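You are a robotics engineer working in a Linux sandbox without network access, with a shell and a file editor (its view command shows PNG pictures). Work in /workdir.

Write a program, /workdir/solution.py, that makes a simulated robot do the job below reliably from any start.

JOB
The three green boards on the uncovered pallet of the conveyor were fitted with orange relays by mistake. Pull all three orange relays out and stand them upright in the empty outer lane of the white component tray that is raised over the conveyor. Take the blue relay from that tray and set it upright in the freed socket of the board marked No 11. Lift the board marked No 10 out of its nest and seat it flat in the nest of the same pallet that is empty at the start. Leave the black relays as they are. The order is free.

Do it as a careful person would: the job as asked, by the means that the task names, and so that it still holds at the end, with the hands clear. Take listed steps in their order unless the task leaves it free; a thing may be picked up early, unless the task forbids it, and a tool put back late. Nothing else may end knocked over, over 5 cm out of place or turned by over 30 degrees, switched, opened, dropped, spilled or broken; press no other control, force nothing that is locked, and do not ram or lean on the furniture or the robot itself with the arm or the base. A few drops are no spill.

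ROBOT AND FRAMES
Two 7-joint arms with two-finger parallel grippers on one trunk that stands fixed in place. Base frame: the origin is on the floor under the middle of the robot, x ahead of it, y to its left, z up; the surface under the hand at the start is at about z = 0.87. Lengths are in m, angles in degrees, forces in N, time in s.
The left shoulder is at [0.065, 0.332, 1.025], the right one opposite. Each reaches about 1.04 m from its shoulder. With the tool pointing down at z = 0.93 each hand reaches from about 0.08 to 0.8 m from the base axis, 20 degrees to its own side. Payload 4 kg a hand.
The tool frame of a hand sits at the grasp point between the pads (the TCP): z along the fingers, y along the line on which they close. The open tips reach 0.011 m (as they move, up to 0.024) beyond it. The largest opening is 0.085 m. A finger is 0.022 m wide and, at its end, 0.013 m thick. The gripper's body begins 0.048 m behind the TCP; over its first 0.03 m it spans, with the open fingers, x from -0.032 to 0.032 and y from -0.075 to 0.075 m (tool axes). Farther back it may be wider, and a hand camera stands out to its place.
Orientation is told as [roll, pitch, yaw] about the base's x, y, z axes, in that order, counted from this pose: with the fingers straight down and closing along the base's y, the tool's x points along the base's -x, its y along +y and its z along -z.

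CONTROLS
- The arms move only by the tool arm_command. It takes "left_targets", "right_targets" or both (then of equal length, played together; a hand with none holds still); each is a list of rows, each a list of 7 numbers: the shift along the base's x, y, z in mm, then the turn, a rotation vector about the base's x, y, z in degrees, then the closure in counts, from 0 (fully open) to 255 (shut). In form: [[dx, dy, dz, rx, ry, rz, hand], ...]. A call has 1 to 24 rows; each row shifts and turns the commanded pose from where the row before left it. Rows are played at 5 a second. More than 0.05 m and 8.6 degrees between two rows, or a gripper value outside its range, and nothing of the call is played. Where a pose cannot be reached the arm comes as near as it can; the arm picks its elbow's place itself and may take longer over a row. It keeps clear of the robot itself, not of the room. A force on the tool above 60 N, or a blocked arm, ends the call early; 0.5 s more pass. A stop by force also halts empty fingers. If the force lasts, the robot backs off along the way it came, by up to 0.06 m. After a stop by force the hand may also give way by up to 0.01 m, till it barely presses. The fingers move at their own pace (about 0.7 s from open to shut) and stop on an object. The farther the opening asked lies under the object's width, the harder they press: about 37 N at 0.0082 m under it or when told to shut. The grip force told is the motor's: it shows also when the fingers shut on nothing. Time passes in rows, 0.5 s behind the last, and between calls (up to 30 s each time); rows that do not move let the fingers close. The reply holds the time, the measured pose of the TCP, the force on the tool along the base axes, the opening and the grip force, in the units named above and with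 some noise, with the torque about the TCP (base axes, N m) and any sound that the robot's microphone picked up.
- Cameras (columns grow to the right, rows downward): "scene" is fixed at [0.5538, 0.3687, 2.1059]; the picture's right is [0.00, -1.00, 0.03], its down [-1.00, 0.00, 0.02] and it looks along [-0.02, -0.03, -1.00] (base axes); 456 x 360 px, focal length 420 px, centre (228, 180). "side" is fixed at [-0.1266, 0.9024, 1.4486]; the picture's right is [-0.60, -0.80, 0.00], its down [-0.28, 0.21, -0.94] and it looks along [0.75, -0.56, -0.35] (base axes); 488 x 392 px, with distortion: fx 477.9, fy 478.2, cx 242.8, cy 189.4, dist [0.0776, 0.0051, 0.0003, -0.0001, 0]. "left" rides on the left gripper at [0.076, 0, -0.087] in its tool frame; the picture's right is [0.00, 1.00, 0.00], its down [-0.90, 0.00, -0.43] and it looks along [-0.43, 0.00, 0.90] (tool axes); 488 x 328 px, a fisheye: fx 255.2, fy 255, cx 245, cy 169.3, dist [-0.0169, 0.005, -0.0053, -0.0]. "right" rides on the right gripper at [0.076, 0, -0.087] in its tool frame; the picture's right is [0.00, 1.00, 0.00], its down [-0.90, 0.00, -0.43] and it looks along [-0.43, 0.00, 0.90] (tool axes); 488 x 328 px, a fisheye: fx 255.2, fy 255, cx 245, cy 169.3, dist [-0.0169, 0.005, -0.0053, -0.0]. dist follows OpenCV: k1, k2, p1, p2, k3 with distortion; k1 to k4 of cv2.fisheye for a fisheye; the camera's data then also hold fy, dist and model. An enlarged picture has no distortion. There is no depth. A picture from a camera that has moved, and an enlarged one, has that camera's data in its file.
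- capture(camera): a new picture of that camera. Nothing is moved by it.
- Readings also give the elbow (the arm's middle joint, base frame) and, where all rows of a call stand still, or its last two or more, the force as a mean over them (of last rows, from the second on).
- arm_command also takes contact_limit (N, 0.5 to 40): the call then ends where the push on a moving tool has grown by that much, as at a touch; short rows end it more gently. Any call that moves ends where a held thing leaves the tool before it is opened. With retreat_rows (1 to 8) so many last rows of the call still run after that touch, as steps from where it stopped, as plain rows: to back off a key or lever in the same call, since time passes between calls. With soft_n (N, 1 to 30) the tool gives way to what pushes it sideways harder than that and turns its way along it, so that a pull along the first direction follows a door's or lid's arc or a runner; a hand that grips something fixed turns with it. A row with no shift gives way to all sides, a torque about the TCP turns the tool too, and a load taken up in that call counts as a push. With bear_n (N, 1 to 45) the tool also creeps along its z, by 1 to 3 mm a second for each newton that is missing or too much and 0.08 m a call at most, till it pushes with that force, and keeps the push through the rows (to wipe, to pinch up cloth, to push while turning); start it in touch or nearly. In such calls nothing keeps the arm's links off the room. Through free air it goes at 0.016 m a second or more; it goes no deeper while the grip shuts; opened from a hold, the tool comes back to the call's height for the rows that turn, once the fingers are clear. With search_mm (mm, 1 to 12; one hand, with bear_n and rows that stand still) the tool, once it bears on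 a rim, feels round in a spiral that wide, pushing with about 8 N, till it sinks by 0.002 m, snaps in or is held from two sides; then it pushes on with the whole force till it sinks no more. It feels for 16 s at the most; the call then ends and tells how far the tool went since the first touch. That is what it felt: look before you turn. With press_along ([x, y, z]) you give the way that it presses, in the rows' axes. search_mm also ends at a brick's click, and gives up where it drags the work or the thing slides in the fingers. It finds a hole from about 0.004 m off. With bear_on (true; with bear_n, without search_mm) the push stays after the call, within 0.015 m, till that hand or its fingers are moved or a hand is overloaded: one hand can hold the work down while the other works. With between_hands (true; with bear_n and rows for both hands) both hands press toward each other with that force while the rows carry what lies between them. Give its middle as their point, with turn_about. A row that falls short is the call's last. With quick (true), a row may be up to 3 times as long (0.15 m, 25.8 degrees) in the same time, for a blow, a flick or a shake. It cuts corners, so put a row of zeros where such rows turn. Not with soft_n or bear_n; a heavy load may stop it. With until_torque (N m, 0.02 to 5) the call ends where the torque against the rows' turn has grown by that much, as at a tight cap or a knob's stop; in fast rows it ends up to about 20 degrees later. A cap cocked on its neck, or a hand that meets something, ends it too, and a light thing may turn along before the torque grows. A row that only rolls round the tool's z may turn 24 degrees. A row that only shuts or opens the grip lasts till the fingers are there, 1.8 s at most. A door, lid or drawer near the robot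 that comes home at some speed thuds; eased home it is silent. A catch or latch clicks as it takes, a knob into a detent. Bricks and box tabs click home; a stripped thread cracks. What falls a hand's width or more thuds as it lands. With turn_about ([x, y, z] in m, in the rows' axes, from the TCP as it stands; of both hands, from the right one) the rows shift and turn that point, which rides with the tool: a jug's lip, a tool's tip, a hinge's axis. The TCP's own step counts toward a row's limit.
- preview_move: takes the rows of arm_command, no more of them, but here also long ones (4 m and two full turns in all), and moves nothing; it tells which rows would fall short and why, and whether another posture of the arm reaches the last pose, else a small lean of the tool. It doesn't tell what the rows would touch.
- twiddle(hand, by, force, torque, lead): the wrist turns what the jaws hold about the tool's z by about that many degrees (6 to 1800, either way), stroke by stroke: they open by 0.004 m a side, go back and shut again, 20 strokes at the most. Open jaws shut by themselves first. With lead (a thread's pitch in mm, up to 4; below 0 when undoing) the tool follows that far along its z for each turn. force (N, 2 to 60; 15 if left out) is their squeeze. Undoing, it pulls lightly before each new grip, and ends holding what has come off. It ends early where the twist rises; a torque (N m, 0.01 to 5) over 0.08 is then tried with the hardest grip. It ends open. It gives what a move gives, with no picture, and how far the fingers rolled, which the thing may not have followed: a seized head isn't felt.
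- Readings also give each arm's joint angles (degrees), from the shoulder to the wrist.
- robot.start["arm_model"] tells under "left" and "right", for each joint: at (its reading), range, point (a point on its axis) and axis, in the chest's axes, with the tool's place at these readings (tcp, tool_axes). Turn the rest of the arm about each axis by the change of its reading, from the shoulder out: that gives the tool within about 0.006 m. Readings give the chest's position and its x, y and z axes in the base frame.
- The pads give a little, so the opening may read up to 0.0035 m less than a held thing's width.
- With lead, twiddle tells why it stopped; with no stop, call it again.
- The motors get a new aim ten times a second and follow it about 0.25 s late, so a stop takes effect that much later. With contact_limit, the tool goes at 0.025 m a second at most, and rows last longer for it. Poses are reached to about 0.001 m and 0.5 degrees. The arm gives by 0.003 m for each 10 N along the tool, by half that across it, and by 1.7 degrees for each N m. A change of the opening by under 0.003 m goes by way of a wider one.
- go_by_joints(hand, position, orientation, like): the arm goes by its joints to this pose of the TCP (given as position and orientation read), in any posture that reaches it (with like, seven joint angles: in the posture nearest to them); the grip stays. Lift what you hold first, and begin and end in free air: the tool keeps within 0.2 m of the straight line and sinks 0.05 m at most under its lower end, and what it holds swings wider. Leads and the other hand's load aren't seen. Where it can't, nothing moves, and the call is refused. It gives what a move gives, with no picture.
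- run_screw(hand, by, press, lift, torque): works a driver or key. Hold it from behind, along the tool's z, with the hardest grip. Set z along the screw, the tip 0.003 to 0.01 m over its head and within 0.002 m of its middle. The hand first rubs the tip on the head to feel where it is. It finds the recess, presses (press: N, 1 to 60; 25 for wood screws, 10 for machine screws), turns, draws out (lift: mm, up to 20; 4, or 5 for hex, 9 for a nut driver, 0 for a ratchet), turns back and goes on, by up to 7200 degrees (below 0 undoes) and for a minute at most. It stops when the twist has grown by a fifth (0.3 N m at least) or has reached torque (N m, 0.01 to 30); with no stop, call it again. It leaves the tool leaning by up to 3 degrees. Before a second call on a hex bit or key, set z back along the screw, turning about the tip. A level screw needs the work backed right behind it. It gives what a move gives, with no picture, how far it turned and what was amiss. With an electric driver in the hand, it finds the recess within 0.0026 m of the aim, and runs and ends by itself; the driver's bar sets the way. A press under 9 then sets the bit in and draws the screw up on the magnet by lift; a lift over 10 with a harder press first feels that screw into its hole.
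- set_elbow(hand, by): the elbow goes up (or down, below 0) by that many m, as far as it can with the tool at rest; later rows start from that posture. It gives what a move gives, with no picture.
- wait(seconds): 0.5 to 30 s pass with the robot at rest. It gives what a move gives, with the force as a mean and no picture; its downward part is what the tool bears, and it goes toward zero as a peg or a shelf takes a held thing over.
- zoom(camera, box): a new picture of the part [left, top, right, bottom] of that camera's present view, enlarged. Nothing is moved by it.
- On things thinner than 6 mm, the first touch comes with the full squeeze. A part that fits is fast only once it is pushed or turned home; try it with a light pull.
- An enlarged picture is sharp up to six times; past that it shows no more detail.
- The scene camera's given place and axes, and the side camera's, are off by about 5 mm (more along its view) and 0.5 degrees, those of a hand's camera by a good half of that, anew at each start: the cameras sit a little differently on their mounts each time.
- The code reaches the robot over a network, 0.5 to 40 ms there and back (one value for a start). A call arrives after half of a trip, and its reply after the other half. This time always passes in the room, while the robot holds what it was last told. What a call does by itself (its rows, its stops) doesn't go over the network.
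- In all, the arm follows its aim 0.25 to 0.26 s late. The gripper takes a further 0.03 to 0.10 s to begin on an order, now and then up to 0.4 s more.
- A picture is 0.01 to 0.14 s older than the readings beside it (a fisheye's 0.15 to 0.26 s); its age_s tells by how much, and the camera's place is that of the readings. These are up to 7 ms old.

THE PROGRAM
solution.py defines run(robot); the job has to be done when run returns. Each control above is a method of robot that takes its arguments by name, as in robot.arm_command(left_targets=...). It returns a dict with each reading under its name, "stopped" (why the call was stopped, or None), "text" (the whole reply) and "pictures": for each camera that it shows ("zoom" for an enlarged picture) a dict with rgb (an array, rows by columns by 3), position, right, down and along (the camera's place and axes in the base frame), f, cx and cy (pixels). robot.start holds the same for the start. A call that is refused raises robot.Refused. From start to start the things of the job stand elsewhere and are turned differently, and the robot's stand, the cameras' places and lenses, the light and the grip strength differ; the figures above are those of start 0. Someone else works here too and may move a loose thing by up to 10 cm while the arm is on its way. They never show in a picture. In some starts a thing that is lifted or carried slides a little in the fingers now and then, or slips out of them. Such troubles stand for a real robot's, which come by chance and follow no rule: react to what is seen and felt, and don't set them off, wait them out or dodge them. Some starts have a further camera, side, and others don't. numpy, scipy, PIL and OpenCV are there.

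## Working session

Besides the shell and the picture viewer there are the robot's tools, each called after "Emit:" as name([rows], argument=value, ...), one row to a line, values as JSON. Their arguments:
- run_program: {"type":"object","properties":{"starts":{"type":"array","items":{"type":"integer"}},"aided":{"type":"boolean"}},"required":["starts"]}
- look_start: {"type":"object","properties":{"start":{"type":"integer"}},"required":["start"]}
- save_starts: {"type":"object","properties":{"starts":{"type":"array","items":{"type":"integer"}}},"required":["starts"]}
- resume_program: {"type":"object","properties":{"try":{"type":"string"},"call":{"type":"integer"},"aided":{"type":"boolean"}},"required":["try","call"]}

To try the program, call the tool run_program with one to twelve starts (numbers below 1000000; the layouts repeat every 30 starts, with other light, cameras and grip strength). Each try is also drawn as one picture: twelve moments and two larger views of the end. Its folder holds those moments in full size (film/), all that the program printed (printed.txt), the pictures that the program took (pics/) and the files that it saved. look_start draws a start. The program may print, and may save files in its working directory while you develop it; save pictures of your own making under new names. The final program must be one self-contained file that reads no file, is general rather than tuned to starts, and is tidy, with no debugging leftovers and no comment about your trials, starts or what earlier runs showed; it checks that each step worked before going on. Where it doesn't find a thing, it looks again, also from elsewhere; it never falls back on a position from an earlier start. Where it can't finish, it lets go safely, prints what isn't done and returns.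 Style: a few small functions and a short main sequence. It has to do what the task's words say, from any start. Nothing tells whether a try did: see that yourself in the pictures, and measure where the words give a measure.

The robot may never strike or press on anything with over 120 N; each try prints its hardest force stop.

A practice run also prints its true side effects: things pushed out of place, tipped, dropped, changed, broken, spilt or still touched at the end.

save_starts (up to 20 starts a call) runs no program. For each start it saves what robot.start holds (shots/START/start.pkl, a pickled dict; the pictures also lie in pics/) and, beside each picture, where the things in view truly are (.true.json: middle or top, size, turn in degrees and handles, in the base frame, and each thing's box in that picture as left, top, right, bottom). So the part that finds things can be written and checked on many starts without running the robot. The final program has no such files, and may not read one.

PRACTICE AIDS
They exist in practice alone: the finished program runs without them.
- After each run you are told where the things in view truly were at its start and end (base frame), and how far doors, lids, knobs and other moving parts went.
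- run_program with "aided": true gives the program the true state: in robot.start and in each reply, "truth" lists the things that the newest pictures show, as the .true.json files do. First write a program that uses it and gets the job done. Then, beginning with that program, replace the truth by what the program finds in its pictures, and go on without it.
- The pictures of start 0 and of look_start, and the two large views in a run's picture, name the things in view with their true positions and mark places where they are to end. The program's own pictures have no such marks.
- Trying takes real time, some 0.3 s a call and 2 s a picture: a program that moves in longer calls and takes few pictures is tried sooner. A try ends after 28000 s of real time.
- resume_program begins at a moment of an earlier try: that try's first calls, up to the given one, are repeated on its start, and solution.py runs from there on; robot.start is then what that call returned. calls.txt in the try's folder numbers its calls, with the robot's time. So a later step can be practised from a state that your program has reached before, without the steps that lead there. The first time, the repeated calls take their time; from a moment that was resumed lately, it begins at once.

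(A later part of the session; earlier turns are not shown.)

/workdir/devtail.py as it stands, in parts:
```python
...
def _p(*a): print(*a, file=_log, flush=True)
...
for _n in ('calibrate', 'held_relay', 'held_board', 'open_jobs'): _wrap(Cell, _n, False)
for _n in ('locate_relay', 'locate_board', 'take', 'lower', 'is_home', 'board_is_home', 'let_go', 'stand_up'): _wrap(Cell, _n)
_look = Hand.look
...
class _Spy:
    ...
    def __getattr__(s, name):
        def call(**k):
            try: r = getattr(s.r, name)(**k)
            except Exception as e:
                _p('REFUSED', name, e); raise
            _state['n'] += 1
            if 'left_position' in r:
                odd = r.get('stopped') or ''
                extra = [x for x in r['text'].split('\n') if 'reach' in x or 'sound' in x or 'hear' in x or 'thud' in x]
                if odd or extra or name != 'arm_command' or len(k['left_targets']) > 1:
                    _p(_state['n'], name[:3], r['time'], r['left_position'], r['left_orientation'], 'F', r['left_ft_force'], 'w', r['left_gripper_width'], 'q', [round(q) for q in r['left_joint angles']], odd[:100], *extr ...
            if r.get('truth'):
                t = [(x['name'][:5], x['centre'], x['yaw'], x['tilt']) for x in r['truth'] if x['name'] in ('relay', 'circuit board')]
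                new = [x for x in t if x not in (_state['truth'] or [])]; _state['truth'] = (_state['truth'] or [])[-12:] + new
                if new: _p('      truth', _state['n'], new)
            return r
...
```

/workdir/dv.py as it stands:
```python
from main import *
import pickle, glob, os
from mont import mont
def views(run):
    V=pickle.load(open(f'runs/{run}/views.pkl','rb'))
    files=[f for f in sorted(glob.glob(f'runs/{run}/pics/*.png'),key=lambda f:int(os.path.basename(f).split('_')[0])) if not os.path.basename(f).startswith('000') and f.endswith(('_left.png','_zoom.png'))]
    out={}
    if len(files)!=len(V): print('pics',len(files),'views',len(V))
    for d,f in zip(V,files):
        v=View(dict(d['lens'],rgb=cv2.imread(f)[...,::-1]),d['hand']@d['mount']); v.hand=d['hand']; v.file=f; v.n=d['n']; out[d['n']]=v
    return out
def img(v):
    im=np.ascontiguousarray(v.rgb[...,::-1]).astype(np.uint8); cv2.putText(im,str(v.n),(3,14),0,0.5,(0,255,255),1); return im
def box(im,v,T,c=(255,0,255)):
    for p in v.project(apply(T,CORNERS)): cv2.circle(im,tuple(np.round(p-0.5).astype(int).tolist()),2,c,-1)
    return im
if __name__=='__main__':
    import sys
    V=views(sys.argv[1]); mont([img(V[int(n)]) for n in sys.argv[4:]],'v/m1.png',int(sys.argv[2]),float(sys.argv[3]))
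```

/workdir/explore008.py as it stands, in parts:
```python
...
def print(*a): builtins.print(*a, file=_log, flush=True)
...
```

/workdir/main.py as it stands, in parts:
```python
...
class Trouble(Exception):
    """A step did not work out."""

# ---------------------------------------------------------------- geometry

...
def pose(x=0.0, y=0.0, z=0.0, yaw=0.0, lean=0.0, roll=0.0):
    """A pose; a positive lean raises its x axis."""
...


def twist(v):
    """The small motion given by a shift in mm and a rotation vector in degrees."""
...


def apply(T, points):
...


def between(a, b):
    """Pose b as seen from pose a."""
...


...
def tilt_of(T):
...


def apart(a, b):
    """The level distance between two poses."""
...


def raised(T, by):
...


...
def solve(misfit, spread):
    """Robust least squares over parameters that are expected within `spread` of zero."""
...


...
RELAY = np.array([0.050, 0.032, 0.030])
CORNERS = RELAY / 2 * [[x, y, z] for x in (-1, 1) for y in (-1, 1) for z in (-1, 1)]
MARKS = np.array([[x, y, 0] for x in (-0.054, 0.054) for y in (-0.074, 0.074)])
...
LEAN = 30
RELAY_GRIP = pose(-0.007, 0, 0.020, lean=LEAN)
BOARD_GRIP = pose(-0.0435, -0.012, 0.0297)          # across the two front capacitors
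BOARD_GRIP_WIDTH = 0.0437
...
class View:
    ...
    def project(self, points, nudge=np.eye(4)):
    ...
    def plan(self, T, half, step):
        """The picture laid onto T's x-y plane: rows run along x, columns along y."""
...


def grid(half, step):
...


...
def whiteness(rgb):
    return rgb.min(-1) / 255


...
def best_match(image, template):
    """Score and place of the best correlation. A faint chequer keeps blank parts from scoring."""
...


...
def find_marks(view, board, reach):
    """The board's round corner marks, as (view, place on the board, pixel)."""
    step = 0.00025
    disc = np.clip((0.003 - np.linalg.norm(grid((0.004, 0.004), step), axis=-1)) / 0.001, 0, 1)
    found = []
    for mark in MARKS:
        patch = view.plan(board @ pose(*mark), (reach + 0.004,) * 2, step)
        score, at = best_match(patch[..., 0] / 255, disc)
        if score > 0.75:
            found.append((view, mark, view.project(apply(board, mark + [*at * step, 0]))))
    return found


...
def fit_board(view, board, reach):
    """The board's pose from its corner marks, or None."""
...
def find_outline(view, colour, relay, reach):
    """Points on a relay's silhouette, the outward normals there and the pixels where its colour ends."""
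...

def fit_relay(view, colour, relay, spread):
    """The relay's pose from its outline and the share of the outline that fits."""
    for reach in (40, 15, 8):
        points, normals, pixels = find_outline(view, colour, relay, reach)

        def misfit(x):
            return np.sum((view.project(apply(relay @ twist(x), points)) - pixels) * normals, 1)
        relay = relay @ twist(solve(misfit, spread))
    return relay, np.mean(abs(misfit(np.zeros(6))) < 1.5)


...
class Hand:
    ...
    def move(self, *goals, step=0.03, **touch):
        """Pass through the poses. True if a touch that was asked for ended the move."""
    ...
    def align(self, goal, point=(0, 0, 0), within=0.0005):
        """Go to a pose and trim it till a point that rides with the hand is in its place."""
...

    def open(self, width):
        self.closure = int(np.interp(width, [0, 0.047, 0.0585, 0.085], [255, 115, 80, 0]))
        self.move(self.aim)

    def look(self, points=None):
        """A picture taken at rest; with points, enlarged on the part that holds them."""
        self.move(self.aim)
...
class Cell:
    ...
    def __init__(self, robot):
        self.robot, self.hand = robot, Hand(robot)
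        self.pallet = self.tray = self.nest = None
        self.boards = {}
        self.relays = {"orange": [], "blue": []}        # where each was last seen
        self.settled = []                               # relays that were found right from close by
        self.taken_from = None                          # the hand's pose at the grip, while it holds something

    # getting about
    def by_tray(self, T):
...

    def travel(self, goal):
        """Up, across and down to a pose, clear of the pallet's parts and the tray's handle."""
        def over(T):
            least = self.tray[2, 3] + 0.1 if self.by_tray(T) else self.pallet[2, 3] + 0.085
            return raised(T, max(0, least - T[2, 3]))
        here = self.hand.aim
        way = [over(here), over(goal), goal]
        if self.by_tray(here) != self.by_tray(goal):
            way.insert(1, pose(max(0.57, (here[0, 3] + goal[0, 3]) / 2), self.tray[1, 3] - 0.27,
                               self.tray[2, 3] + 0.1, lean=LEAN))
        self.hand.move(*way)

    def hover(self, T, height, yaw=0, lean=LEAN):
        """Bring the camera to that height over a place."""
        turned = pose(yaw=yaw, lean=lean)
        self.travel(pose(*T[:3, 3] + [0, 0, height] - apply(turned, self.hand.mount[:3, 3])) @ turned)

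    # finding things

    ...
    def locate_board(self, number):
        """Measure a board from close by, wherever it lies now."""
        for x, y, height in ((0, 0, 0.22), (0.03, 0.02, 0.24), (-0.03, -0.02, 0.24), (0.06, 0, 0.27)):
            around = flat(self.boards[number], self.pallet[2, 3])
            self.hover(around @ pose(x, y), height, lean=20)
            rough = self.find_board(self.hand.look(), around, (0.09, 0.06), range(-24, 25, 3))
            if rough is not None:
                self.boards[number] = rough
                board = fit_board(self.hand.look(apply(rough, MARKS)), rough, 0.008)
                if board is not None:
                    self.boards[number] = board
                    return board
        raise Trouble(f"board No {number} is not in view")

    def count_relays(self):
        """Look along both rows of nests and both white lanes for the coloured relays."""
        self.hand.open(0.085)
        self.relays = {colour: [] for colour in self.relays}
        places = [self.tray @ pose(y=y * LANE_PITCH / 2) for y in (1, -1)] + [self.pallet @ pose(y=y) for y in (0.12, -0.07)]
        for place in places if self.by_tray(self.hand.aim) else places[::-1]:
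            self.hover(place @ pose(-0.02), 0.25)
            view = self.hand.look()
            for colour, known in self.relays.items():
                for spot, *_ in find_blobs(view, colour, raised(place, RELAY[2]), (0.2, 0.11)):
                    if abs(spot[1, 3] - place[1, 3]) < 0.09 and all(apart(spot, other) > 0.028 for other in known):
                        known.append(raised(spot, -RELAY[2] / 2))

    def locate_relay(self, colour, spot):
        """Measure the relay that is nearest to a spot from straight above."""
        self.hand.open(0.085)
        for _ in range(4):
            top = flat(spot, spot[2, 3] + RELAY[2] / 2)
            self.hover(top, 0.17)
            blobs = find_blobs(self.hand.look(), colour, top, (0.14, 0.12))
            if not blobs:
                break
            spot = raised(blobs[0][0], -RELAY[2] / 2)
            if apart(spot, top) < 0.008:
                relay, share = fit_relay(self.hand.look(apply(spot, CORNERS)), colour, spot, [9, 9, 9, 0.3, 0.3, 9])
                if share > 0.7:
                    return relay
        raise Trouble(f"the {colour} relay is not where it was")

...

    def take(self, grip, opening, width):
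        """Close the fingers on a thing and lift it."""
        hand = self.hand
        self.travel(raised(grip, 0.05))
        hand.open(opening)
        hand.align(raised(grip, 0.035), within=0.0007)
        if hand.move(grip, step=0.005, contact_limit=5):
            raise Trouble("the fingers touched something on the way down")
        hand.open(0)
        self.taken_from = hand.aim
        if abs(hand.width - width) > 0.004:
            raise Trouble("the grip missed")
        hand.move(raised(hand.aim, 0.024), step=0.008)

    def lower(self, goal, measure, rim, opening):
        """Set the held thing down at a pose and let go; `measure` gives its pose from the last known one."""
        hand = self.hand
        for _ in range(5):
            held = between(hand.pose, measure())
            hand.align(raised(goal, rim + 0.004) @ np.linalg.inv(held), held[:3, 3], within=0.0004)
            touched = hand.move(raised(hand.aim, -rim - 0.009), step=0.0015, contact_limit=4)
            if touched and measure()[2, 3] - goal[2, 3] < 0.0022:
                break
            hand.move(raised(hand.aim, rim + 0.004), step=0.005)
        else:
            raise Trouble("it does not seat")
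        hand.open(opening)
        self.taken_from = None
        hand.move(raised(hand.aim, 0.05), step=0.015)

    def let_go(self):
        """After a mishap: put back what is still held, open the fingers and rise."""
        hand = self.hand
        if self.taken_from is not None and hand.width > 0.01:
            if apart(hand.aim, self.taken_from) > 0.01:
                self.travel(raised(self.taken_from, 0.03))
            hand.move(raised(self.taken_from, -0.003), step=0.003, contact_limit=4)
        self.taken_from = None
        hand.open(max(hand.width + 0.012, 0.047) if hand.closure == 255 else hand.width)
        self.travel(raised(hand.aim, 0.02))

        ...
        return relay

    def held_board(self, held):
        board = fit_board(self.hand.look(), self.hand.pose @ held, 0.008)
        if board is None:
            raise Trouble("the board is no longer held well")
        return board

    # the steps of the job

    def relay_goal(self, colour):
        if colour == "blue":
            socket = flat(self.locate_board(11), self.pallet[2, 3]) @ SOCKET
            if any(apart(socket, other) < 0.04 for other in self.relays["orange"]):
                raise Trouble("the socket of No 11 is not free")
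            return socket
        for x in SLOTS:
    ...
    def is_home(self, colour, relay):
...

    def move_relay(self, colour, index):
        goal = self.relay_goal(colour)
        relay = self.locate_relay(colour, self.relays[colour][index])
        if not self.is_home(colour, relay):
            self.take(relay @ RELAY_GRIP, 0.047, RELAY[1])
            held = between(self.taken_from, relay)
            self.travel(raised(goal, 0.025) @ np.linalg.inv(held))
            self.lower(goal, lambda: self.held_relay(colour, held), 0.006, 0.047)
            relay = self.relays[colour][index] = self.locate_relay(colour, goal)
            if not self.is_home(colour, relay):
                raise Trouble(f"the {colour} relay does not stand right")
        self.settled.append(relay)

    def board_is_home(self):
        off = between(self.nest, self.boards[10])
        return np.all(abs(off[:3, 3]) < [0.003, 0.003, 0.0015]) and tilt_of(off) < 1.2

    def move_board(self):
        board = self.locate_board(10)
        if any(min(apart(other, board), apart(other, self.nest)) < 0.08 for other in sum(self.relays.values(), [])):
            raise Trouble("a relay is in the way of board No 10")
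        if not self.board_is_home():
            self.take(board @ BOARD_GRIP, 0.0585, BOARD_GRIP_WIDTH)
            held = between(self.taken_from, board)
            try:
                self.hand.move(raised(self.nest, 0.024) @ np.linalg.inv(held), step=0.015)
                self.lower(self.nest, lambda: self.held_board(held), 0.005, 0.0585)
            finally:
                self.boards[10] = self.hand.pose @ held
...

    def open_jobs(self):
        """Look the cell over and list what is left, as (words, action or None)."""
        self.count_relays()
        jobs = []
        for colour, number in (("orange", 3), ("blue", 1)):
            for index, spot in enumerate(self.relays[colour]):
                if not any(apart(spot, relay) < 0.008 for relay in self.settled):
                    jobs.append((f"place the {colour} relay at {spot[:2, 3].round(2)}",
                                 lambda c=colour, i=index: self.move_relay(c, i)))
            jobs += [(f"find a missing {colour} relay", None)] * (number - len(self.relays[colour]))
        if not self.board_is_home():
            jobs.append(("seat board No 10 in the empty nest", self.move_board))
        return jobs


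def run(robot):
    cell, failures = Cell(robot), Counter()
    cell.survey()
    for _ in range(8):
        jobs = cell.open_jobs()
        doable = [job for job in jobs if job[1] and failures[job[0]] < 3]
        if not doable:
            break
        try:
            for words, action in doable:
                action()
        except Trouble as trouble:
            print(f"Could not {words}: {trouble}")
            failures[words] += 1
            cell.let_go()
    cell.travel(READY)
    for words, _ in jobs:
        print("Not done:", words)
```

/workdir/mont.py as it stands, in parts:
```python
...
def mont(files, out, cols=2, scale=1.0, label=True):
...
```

View /workdir/v/m1.png

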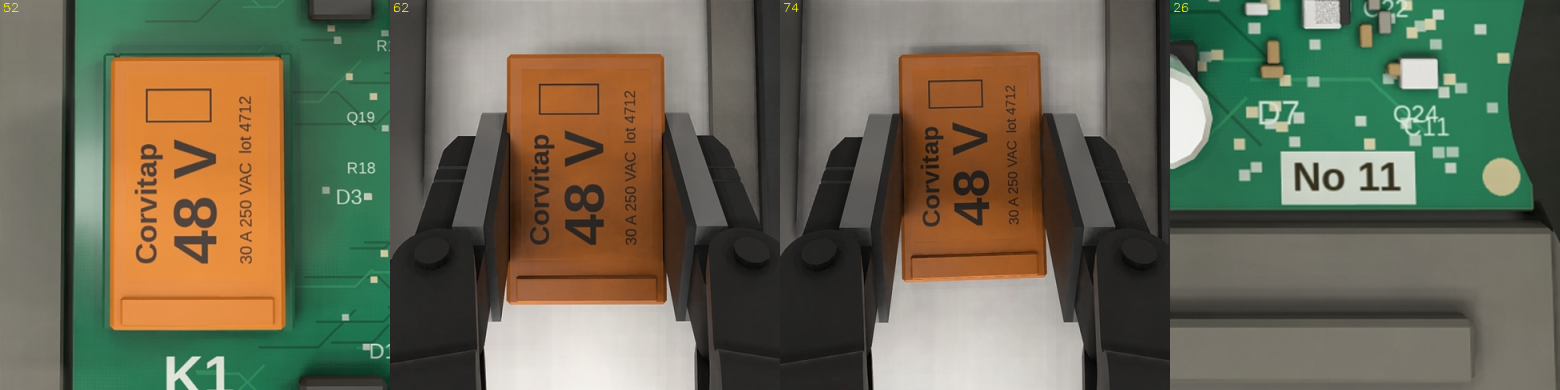

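```bash
cd /workdir && sed -i 's/^CORNERS = .*/CORNERS = np.array([[x, y, z] for x in (-0.025, 0.025) for y in (-0.016, 0.016) for z in (-0.015, 0.0129)])/' main.py && cat > t1.py <<'E'
from dv import *
np.set_printoptions(precision=1,suppress=True,linewidth=220)
V=views('011_start0'); ims=[]
for n,c in ((62,'orange'),(134,'orange'),(204,'blue')):
    v=V[n]; g=v.hand@np.linalg.inv(RELAY_GRIP)@pose(z=0.002)
    T,sh=fit_relay(v,c,g,[9,3,9,0.01,9,0.01]); 
    p,nm,px=find_outline(v,c,T,8); r=np.sum((v.project(apply(T,p))-px)*nm,1)
    d=between(g,T); print(n,sh,d[:3,3]*1000,Rotation.from_matrix(d[:3,:3]).as_rotvec(degrees=True))
    for k in (0,1):
        for sg in (1,-1):
            m=abs(p[:,k]-sg*RELAY[k]/2)<1e-6; o=np.argsort(p[m,1-k]); print('  ',k,sg,r[m][o])
for n in (231,237):
    v=V[n]; g=v.hand@np.linalg.inv(BOARD_GRIP); im=img(v)
    for m in MARKS:
        patch=v.plan(g@pose(*m),(0.012,0.012),0.00025); disc=np.clip((0.003 - np.linalg.norm(grid((0.004, 0.004), 0.00025), axis=-1)) / 0.001, 0, 1)
        print(n,m,best_match(patch[...,0]/255,disc))
    ims.append(im)
mont(ims,'v/m1.png',2,1.5)
E
python3 t1.py
```

```text
62 0.5855855855855856 [-0.3 -0.2 -3.1] [ 0.   0.6 -0.1]
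   0 1 [-0.2 -0.3 -0.2 -0.2 -0.2 -0.2 -0.2 -0.2 -0.3 -0.2 -0.2 -0.2 -0.2 -0.2 -0.2 -0.1 -0.1 -0.1 -0.1 -0.1  0.   0.  -0.  -0. ]
   0 -1 [ 0.   0.  -0.   0.   0.  -0.1 -0.1 -0.1 -0.1 -0.  -0.  -0.  -0.1 -0.1 -0.2 -0.1 -0.1 -0.2 -0.2 -0.2 -0.4 -0.3 -0.3 -0.4 -0.6]
   1 1 [ 2.   2.   1.6  2.4  3.4 -4.6 -3.6 -2.5  5.4  5.2  4.8  4.3  0.7  0.4  0.2  0.2  0.1  0.2  0.1  0.2  0.2  0.1  0.  -0.1]
   1 -1 [-1.1 -0.8  0.2  2.   2.1  2.7  2.7  2.5  2.7  2.4  2.6  2.4  2.3  2.4  2.6  2.5  2.2  2.3  2.3  2.2  1.9  2.3  2.2  2.4  2.5  2.1  1.4 -2.4 -2.6 -2.7 -2.7 -2.6 -2.6 -2.7 -2.7 -2.8 -2.7 -2.8 -2.8]
134 0.5675675675675675 [-0.7 -0.2 -0.5] [ 0.   1.  -0.2]
   0 1 [-0.8 -0.8 -0.7 -0.7 -0.4 -0.5 -0.4 -0.3 -0.4 -0.2 -0.3 -0.2 -0.3 -0.2 -0.2 -0.1  0.   0.   0.2  0.2  0.3  0.2  0.3  0.3]
   0 -1 [ 0.6  0.5  0.3  0.4  0.3  0.3  0.3  0.2  0.1 -0.  -0.1 -0.1 -0.1 -0.4 -0.5 -0.5 -0.6 -0.5 -0.6 -0.7 -0.7 -0.8 -0.8 -0.9 -1.3]
   1 1 [ 2.8  2.5  2.6  3.5 -5.2 -4.4 -3.3 -2.   5.6  5.2  4.7  1.   0.7  0.6  0.5  0.3  0.5  0.5  0.4  0.3  0.3  0.2  0.1  0.1]
   1 -1 [-1.7  2.3  2.4  2.5  2.7  2.5  2.5  2.5  2.7  2.5  2.5  2.3  2.6  2.5  2.5  2.5  2.9  3.   3.   3.   2.9  2.8  2.7  2.1 -1.3 -1.9 -1.9 -1.8 -1.8 -1.8 -1.6 -1.7 -1.7 -1.6 -1.6 -1.5 -1.5]
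204 0.9058823529411765 [-0.1 -0.4  0.3] [-0.   0.1 -0.1]
   0 1 [ 0.1  0.  -0.   0.   0.1  0.1 -0.1  0.   0.   0.1  0.   0.  -0.  -0.  -0.1 -0.  -0.1 -0.1 -0.1 -0.1 -0.3 -0.1 -0.1 -0.1]
   0 -1 [-0.6 -0.4 -0.4 -0.3 -0.3 -0.3 -0.3 -0.3 -0.3 -0.3 -0.3 -0.3  0.2  0.   0.2  0.3  0.2  0.2  0.2  0.2  0.3  0.3  0.2  0.3  0.2]
   1 1 [-0.   0.8  4.4  3.9 -0.2 -0.2 -0.1 -0.2  0.   0.   0.1  0.   0.1  0.1  0.1  0.1  0.1]
   1 -1 [ 4.2  4.3  4.5  4.2  3.8  2.8 -0.1 -0.2 -0.2 -0.2 -0.   0.  -0.1 -0.2 -0.3 -0.2 -0.2 -0.1 -0.2]
231 [-0.1 -0.1  0. ] (0.957463264465332, array([ 1.5, -3.1]))
231 [-0.1  0.1  0. ] (0.9514928460121155, array([ 6.4, -7.6]))
231 [ 0.1 -0.1  0. ] (0.778740406036377, array([ 0.4, -3.9]))
231 [0.1 0.1 0. ] (0.9746585488319397, array([ 0.9, -9.1]))
237 [-0.1 -0.1  0. ] (0.9549773931503296, array([ 2. , -2.4]))
237 [-0.1  0.1  0. ] (0.9154900312423706, array([ 7. , -8.3]))
237 [ 0.1 -0.1  0. ] (0.7345523238182068, array([-0.1, -2.8]))
237 [0.1 0.1 0. ] (0.9793739318847656, array([ 0.6, -9.7]))
```

View /workdir/v/m1.png

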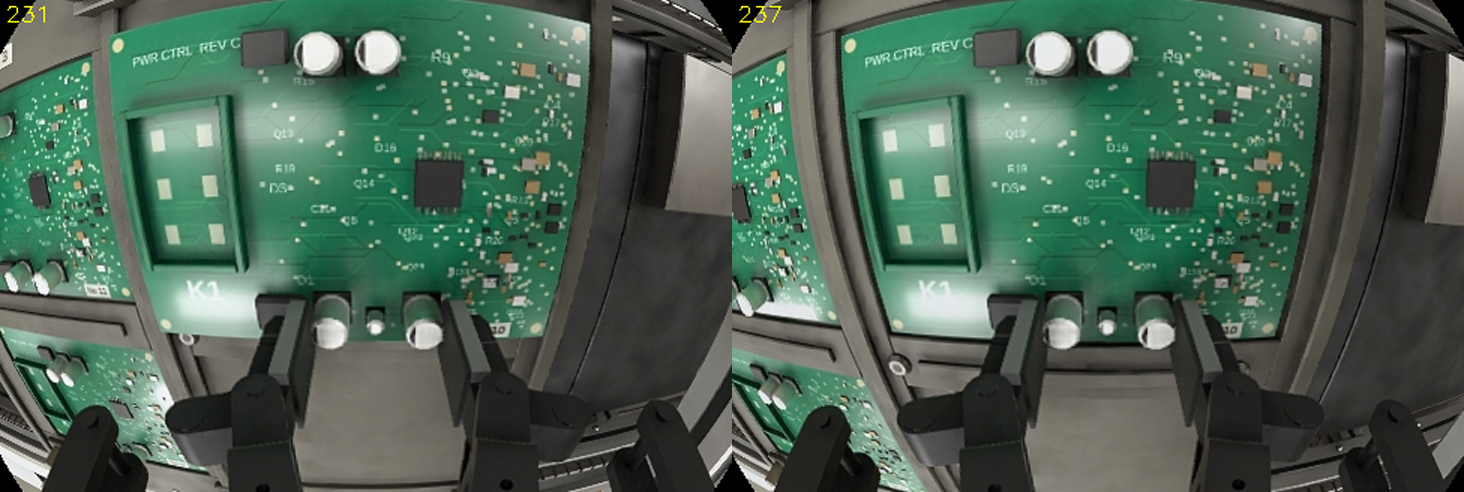

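```bash
cd /workdir && cat > t1.py <<'E'
from dv import *
np.set_printoptions(precision=1,suppress=True,linewidth=220)
V=views('011_start0'); ims=[]
for n,c in ((62,'orange'),(204,'blue')):
    v=V[n]; g=v.hand@np.linalg.inv(RELAY_GRIP)@pose(z=0.002)
    T,sh=fit_relay(v,c,g,[9,3,9,0.01,9,0.01]); 
    p=v.plan(T@pose(z=0.0129),(0.028,0.02),0.0001)[::-1,::-1].copy()
    t=p[...,0 if c=='orange' else 2]-p[...,1]
    t2=p[...,0]-p[...,2] if c=='orange' else p[...,2]-p[...,0]
    ims+=[np.clip((p[...,::-1]/255)**0.6*255,0,255).astype(np.uint8).copy(),np.dstack([np.clip(t2/(p.max(-1)+5)*280,0,255)]*3).astype(np.uint8)]
    for im in ims[-2:]:
        for y in (40,360): im[::10,y]=(0,255,0)
        for x in (30,530): im[x,::10]=(0,255,0)
mont(ims,'v/m1.png',4,1.0)
E
python3 t1.py
```

```text
(no output)
```

View /workdir/v/m1.png

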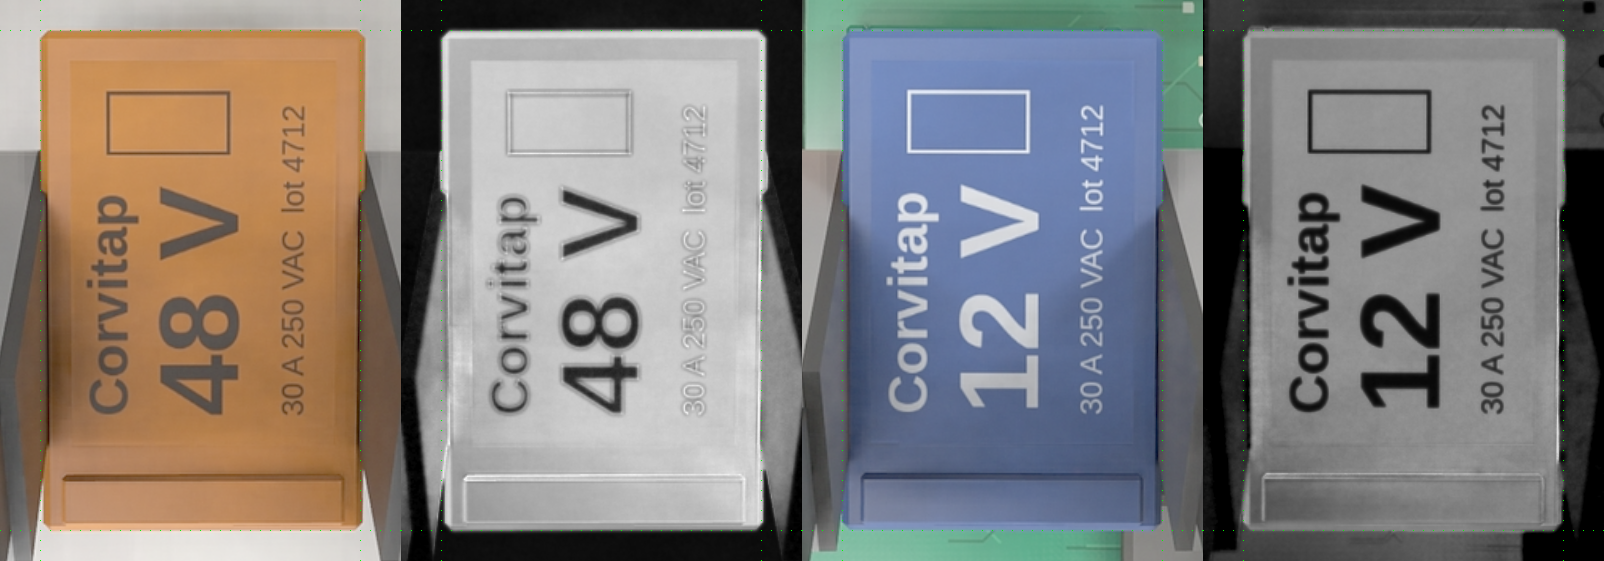

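```bash
cd /workdir && python3 - <<'E'
s=open('main.py').read()
def rep(a,b,new):
    global s
    i=s.index(a); j=s.index(b,i); s=s[:i]+new+s[j:]
rep('def fit_relay(','# ------','''def fit_relay(view, colour, relay, spread, hand=None):
    """The relay's pose from its outline, or None. The pads of a hand that holds it hide part of the outline."""
    for reach in (40, 15, 8):
        points, normals, pixels = find_outline(view, colour, relay, reach)
        if hand is not None:
            free = abs(apply(between(hand, relay), points)[:, 0]) > 0.014
            points, normals, pixels = points[free], normals[free], pixels[free]

        def misfit(x):
            return np.sum((view.project(apply(relay @ twist(x), points)) - pixels) * normals, 1)
        relay = relay @ twist(solve(misfit, spread))
    return relay if len(points) > 30 and np.mean(abs(misfit(np.zeros(6))) < 1.5) > 0.7 else None


''')
s=s.replace('''                relay, share = fit_relay(self.hand.look(apply(spot, CORNERS)), colour, spot, [9, 9, 9, 0.3, 0.3, 9])
                if share > 0.7:''','''                relay = fit_relay(self.hand.look(apply(spot, CORNERS)), colour, spot, [9, 9, 9, 0.3, 0.3, 9])
                if relay is not None:''')
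s=s.replace('if score > 0.75:','if score > 0.62:')
rep('    def take(','    # the steps of the job','''    def take(self, grip, opening, width):
        """Close the fingers on a thing."""
        hand = self.hand
        self.travel(raised(grip, 0.05))
        hand.open(opening)
        hand.align(raised(grip, 0.035), within=0.0007)
        if hand.move(grip, step=0.005, contact_limit=5):
            raise Trouble("the fingers touched something on the way down")
        hand.open(0)
        if abs(hand.width - width) > 0.004:
            hand.open(opening)
            raise Trouble("the grip missed")

    def carry(self, thing, goal, fit, opening):
        """Bring the held thing from its pose to the goal and let go. If it won't seat, put it back."""
        hand, source = self.hand, self.hand.aim
        held = between(hand.pose, thing)
        try:
            hand.move(raised(source, 0.024), step=0.008)
            self.travel(raised(goal, 0.025) @ np.linalg.inv(held), clearance=0)
            self.seat(held, goal, fit)
        except Trouble:
            if hand.width > 0.01:
                self.travel(raised(source, 0.03))
                hand.move(raised(source, -0.003), step=0.003, contact_limit=4)
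            raise
        finally:
            hand.open(opening)
            hand.move(raised(hand.aim, 0.05), step=0.015)

    def seat(self, held, goal, fit):
        """Lower the held thing till it touches; `fit` refines its pose, as it may slide in the fingers."""
        hand = self.hand

        def measured():
            thing = fit(hand.pose @ held)
            if hand.width < 0.01:
                raise Trouble("it slipped out of the fingers")
            return held if thing is None else between(hand.pose, thing)
        for _ in range(5):
            held = measured()
            hand.align(raised(goal, 0.01) @ np.linalg.inv(held), held[:3, 3], within=0.0004)
            touched = hand.move(raised(hand.aim, -0.015), step=0.0015, contact_limit=4)
            held = measured()
            if touched and (hand.pose @ held)[2, 3] - goal[2, 3] < 0.0022:
                return
            hand.move(raised(hand.aim, 0.01), step=0.005)
        raise Trouble("it does not seat")

''')
rep('    def move_relay(','    def board_is_home','''    def move_relay(self, colour, index):
        def fit(guess):
            view = self.hand.look(apply(guess, CORNERS * 1.15))
            return fit_relay(view, colour, guess, [9, 3, 9, 0.3, 9, 1], self.hand.pose)
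        goal = self.relay_goal(colour)
        relay = self.locate_relay(colour, self.relays[colour][index])
        if not self.is_home(colour, relay):
            self.take(relay @ RELAY_GRIP, 0.047, RELAY[1])
            self.carry(relay, goal, fit, 0.047)
            relay = self.relays[colour][index] = self.locate_relay(colour, goal)
            if not self.is_home(colour, relay):
                raise Trouble(f"the {colour} relay does not stand right")
        self.settled.append(relay)

''')
rep('    def board_is_home','    def open_jobs','''    def board_is_home(self):
        off = between(self.nest, self.locate_board(10))
        return np.all(abs(off[:3, 3]) < [0.003, 0.003, 0.0015]) and tilt_of(off) < 1.2

    def move_board(self):
        board = self.locate_board(10)
        if any(min(apart(other, board), apart(other, self.nest)) < 0.08 for other in sum(self.relays.values(), [])):
            raise Trouble("a relay is in the way of board No 10")
        self.take(board @ BOARD_GRIP, 0.0585, BOARD_GRIP_WIDTH)
        try:
            self.carry(board, self.nest, lambda guess: fit_board(self.hand.look(), guess, 0.008), 0.0585)
        finally:
            self.boards[10] = self.hand.pose @ np.linalg.inv(BOARD_GRIP)

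''')
rep('    def travel(','    def hover','''    def travel(self, goal, clearance=0.085):
        """Up, across and down to a pose, clear of the pallet's parts and the tray's handle."""
        def over(T):
            least = self.tray[2, 3] + 0.1 if self.by_tray(T) else self.pallet[2, 3] + clearance
            return raised(T, max(0, least - T[2, 3]))
        here = self.hand.aim
        way = [over(here), over(goal), goal]
        if self.by_tray(here) != self.by_tray(goal):
            way.insert(1, pose(max(0.57, (here[0, 3] + goal[0, 3]) / 2), self.tray[1, 3] - 0.27,
                               self.tray[2, 3] + 0.1, lean=LEAN))
        self.hand.move(*way)

''')
s=s.replace('def carry(self, thing, goal, fit, opening):','def carry(self, thing, goal, fit, opening, clearance):').replace('np.linalg.inv(held), clearance=0)','np.linalg.inv(held), clearance)').replace('self.travel(raised(source, 0.03))','self.travel(raised(source, 0.03), clearance)')
s=s.replace('self.carry(relay, goal, fit, 0.047)','self.carry(relay, goal, fit, 0.047, 0.085)').replace('0.008), 0.0585)','0.008), 0.0585, 0.05)')
s=s.replace("        self.taken_from = None                          # the hand's pose at the grip, while it holds something\n","").replace("            cell.let_go()\n","")
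s=s.replace('''        """Measure a board from close by, wherever it lies now."""
''','''        """Measure a board from close by, wherever it lies now."""
        self.hand.open(0.085)
''')
s=s.replace('''    def open(self, width):
        self.closure = int(np.interp(width, [0, 0.047, 0.0585, 0.085], [255, 115, 80, 0]))
        self.move(self.aim)
''','''    def open(self, width):
        closure = int(np.interp(width, [0, 0.047, 0.0585, 0.085], [255, 115, 80, 0]))
        if closure != self.closure:
            self.closure = closure
            self.move(self.aim)
''')
s=s.replace('''        self.hand.open(0.085)
        self.relays = {colour''','''        self.travel(self.hand.aim @ pose())
        self.hand.open(0.085)
        self.relays = {colour''').replace("        self.travel(self.hand.aim @ pose())\n","")
s=s.replace("        self.hand.open(0.085)\n","")
s=s.replace('''apply(turned, self.hand.mount[:3, 3])) @ turned)
''','''apply(turned, self.hand.mount[:3, 3])) @ turned)
        self.hand.open(0.085)
''').replace('Bring the camera to that height over a place.','Bring the camera to that height over a place, with the fingers out of its way.')
open('main.py','w').write(s)
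t=open('devtail.py').read()
t=t.replace("('locate_relay', 'locate_board', 'take', 'lower', 'is_home', 'board_is_home', 'let_go', 'stand_up')","('locate_relay', 'take', 'seat', 'is_home', 'board_is_home', 'stand_up')")
i=t.index("                t = [(x['name']"); j=t.index("            return r\n        return call")
t=t[:i]+'''                t = [(x['name'][:5], *[round(c * 1000) for c in x['centre']], round(x['yaw']), x['tilt']) for x in r['truth'] if x['name'] in ('relay', 'circuit board')]
                if _state['truth'] is None: _state['truth'] = []; _state['blue'] = max(x[2] for x in t if x[3] > 1000)
                t = [x for x in t if x[2] < (_state['blue'] + 45 if x[0] == 'relay' else 420)]
                new = [x for x in t if x not in _state['truth']]; _state['truth'] = _state['truth'][-25:] + new
                if new: _p('      truth', _state['n'], new)
'''+t[j:]
open('devtail.py','w').write(t)
E
cat > t1.py <<'E'
from dv import *
np.set_printoptions(precision=1,suppress=True,linewidth=220)
V=views('011_start0'); ims=[]
for n,c in ((62,'orange'),(74,'orange'),(98,'orange'),(110,'orange'),(134,'orange'),(139,'orange'),(204,'blue'),(209,'blue')):
    v=V[n]; g=v.hand@np.linalg.inv(RELAY_GRIP)@pose(z=0.002)
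    T=fit_relay(v,c,g,[9,3,9,0.3,9,1],v.hand)
    if T is None: print(n,None); continue
    d=between(g,T); print(n,T[:3,3]*1000,Rotation.from_matrix(T[:3,:3]).as_rotvec(degrees=True),'in hand',d[:3,3]*1000,Rotation.from_matrix(d[:3,:3]).as_rotvec(degrees=True))
for n,c,p in ((52,'orange',(.5245,.3,.948)),(82,'orange',(.673,.633,1.079)),(158,'blue',(.551,.747,1.079)),(217,'blue',(.675,.3,.948))):
    T=fit_relay(V[n],c,pose(*p),[9,9,9,9,9,9]); print(n,T[:3,3]*1000,Rotation.from_matrix(T[:3,:3]).as_rotvec(degrees=True))
E
python3 t1.py; grep -E 'truth (9[5-9]|10[0-9]|110|13[0-9]|20[0-9]) ' runs/011_start0/log.txt | grep -oE "truth [0-9]+|\('relay', \[[0-9.]+, 0\.(63[0-9]|29[0-9]|3), [^)]*\)" | tr '\n' ' ' | sed 's/truth/\ntruth/g' | grep relay;  cat main.py devtail.py > solution.py
```

```text
62 [ 673.1  632.3 1102.8] [ 0.3 -1.6  0. ] in hand [ 0.2 -0.4 -2.3] [ 0.2 -1.7 -0. ]
74 [ 673.5  633.3 1078.8] [0.5 0.1 2. ] in hand [  1.2   0.2 -14.2] [ 2.8 -0.8  1.1]
98 [ 609.4  633.5 1102.2] [ 0.4 -1.9 -0.1] in hand [ 0.2 -0.3 -3.3] [ 0.3 -2.   0. ]
110 [ 609.2  632.9 1079.7] [-0.8 -1.2 -0. ] in hand [ 0.1 -0.4 -3.4] [ 0.1 -1.8  0. ]
134 [ 542.7  633.  1104.6] [0.4 0.1 0.5] in hand [-0.5 -0.4 -0.1] [ 0.4 -0.   0.2]
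139 [ 544.3  631.8 1080. ] [-3.1  0.4  1. ] in hand [-0.5 -0.4 -0. ] [ 0.3 -0.1  0.2]
204 [674.7 297.6 975. ] [-0.4  0.3  0.5] in hand [-0.1 -0.5  0.3] [-0.6  0.1 -0.1]
209 [675.2 299.5 947.9] [ 0.4 -0.1  0.4] in hand [-0.1 -0.4  0.4] [-0.1 -0.1 -0.2]
52 [524.8 299.9 947.8] [0.2 0.1 0.1]
82 [ 673.5  633.4 1079.2] [ 0.2 -0.2  2. ]
158 [ 551.3  747.3 1078.8] [ 0.2 -0.  -0. ]
217 [675.3 299.5 947.7] [ 0.1 -0.   0.4]
truth 95 ('relay', [0.675, 0.3, 0.973], -90.0, 0) 
truth 96 ('relay', [0.673, 0.634, 1.079], -88.0, 0) ('relay', [0.609, 0.634, 1.102], -90.0, 2) 
truth 99 ('relay', [0.609, 0.634, 1.091], -90.0, 2) 
truth 100 ('relay', [0.609, 0.633, 1.091], -90.0, 2) 
truth 101 ('relay', [0.608, 0.633, 1.092], -90.0, 2) 
truth 102 ('relay', [0.608, 0.634, 1.092], -90.0, 2) 
truth 103 ('relay', [0.673, 0.634, 1.079], -88.0, 0) ('relay', [0.608, 0.633, 1.091], -90.0, 2) 
truth 108 ('relay', [0.609, 0.633, 1.08], -90.0, 2) 
truth 132 ('relay', [0.543, 0.633, 1.105], -90.0, 0) 
truth 134 ('relay', [0.673, 0.634, 1.079], -88.0, 0) ('relay', [0.609, 0.634, 1.079], -90.0, 0) 
truth 135 ('relay', [0.543, 0.634, 1.09], -89.0, 3) 
truth 136 ('relay', [0.544, 0.633, 1.091], -89.0, 3) 
truth 137 ('relay', [0.545, 0.633, 1.08], -89.0, 3) 
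truth 138 ('relay', [0.544, 0.632, 1.08], -89.0, 3) 
truth 202 ('relay', [0.675, 0.298, 0.975], -90.0, 0) 
truth 204 ('relay', [0.673, 0.634, 1.079], -88.0, 0) 
truth 205 ('relay', [0.674, 0.299, 0.96], -90.0, 0) 
truth 206 ('relay', [0.609, 0.634, 1.079], -90.0, 0) ('relay', [0.674, 0.3, 0.961], -90.0, 0) 
truth 207 ('relay', [0.675, 0.3, 0.948], -90.0, 0) 
```

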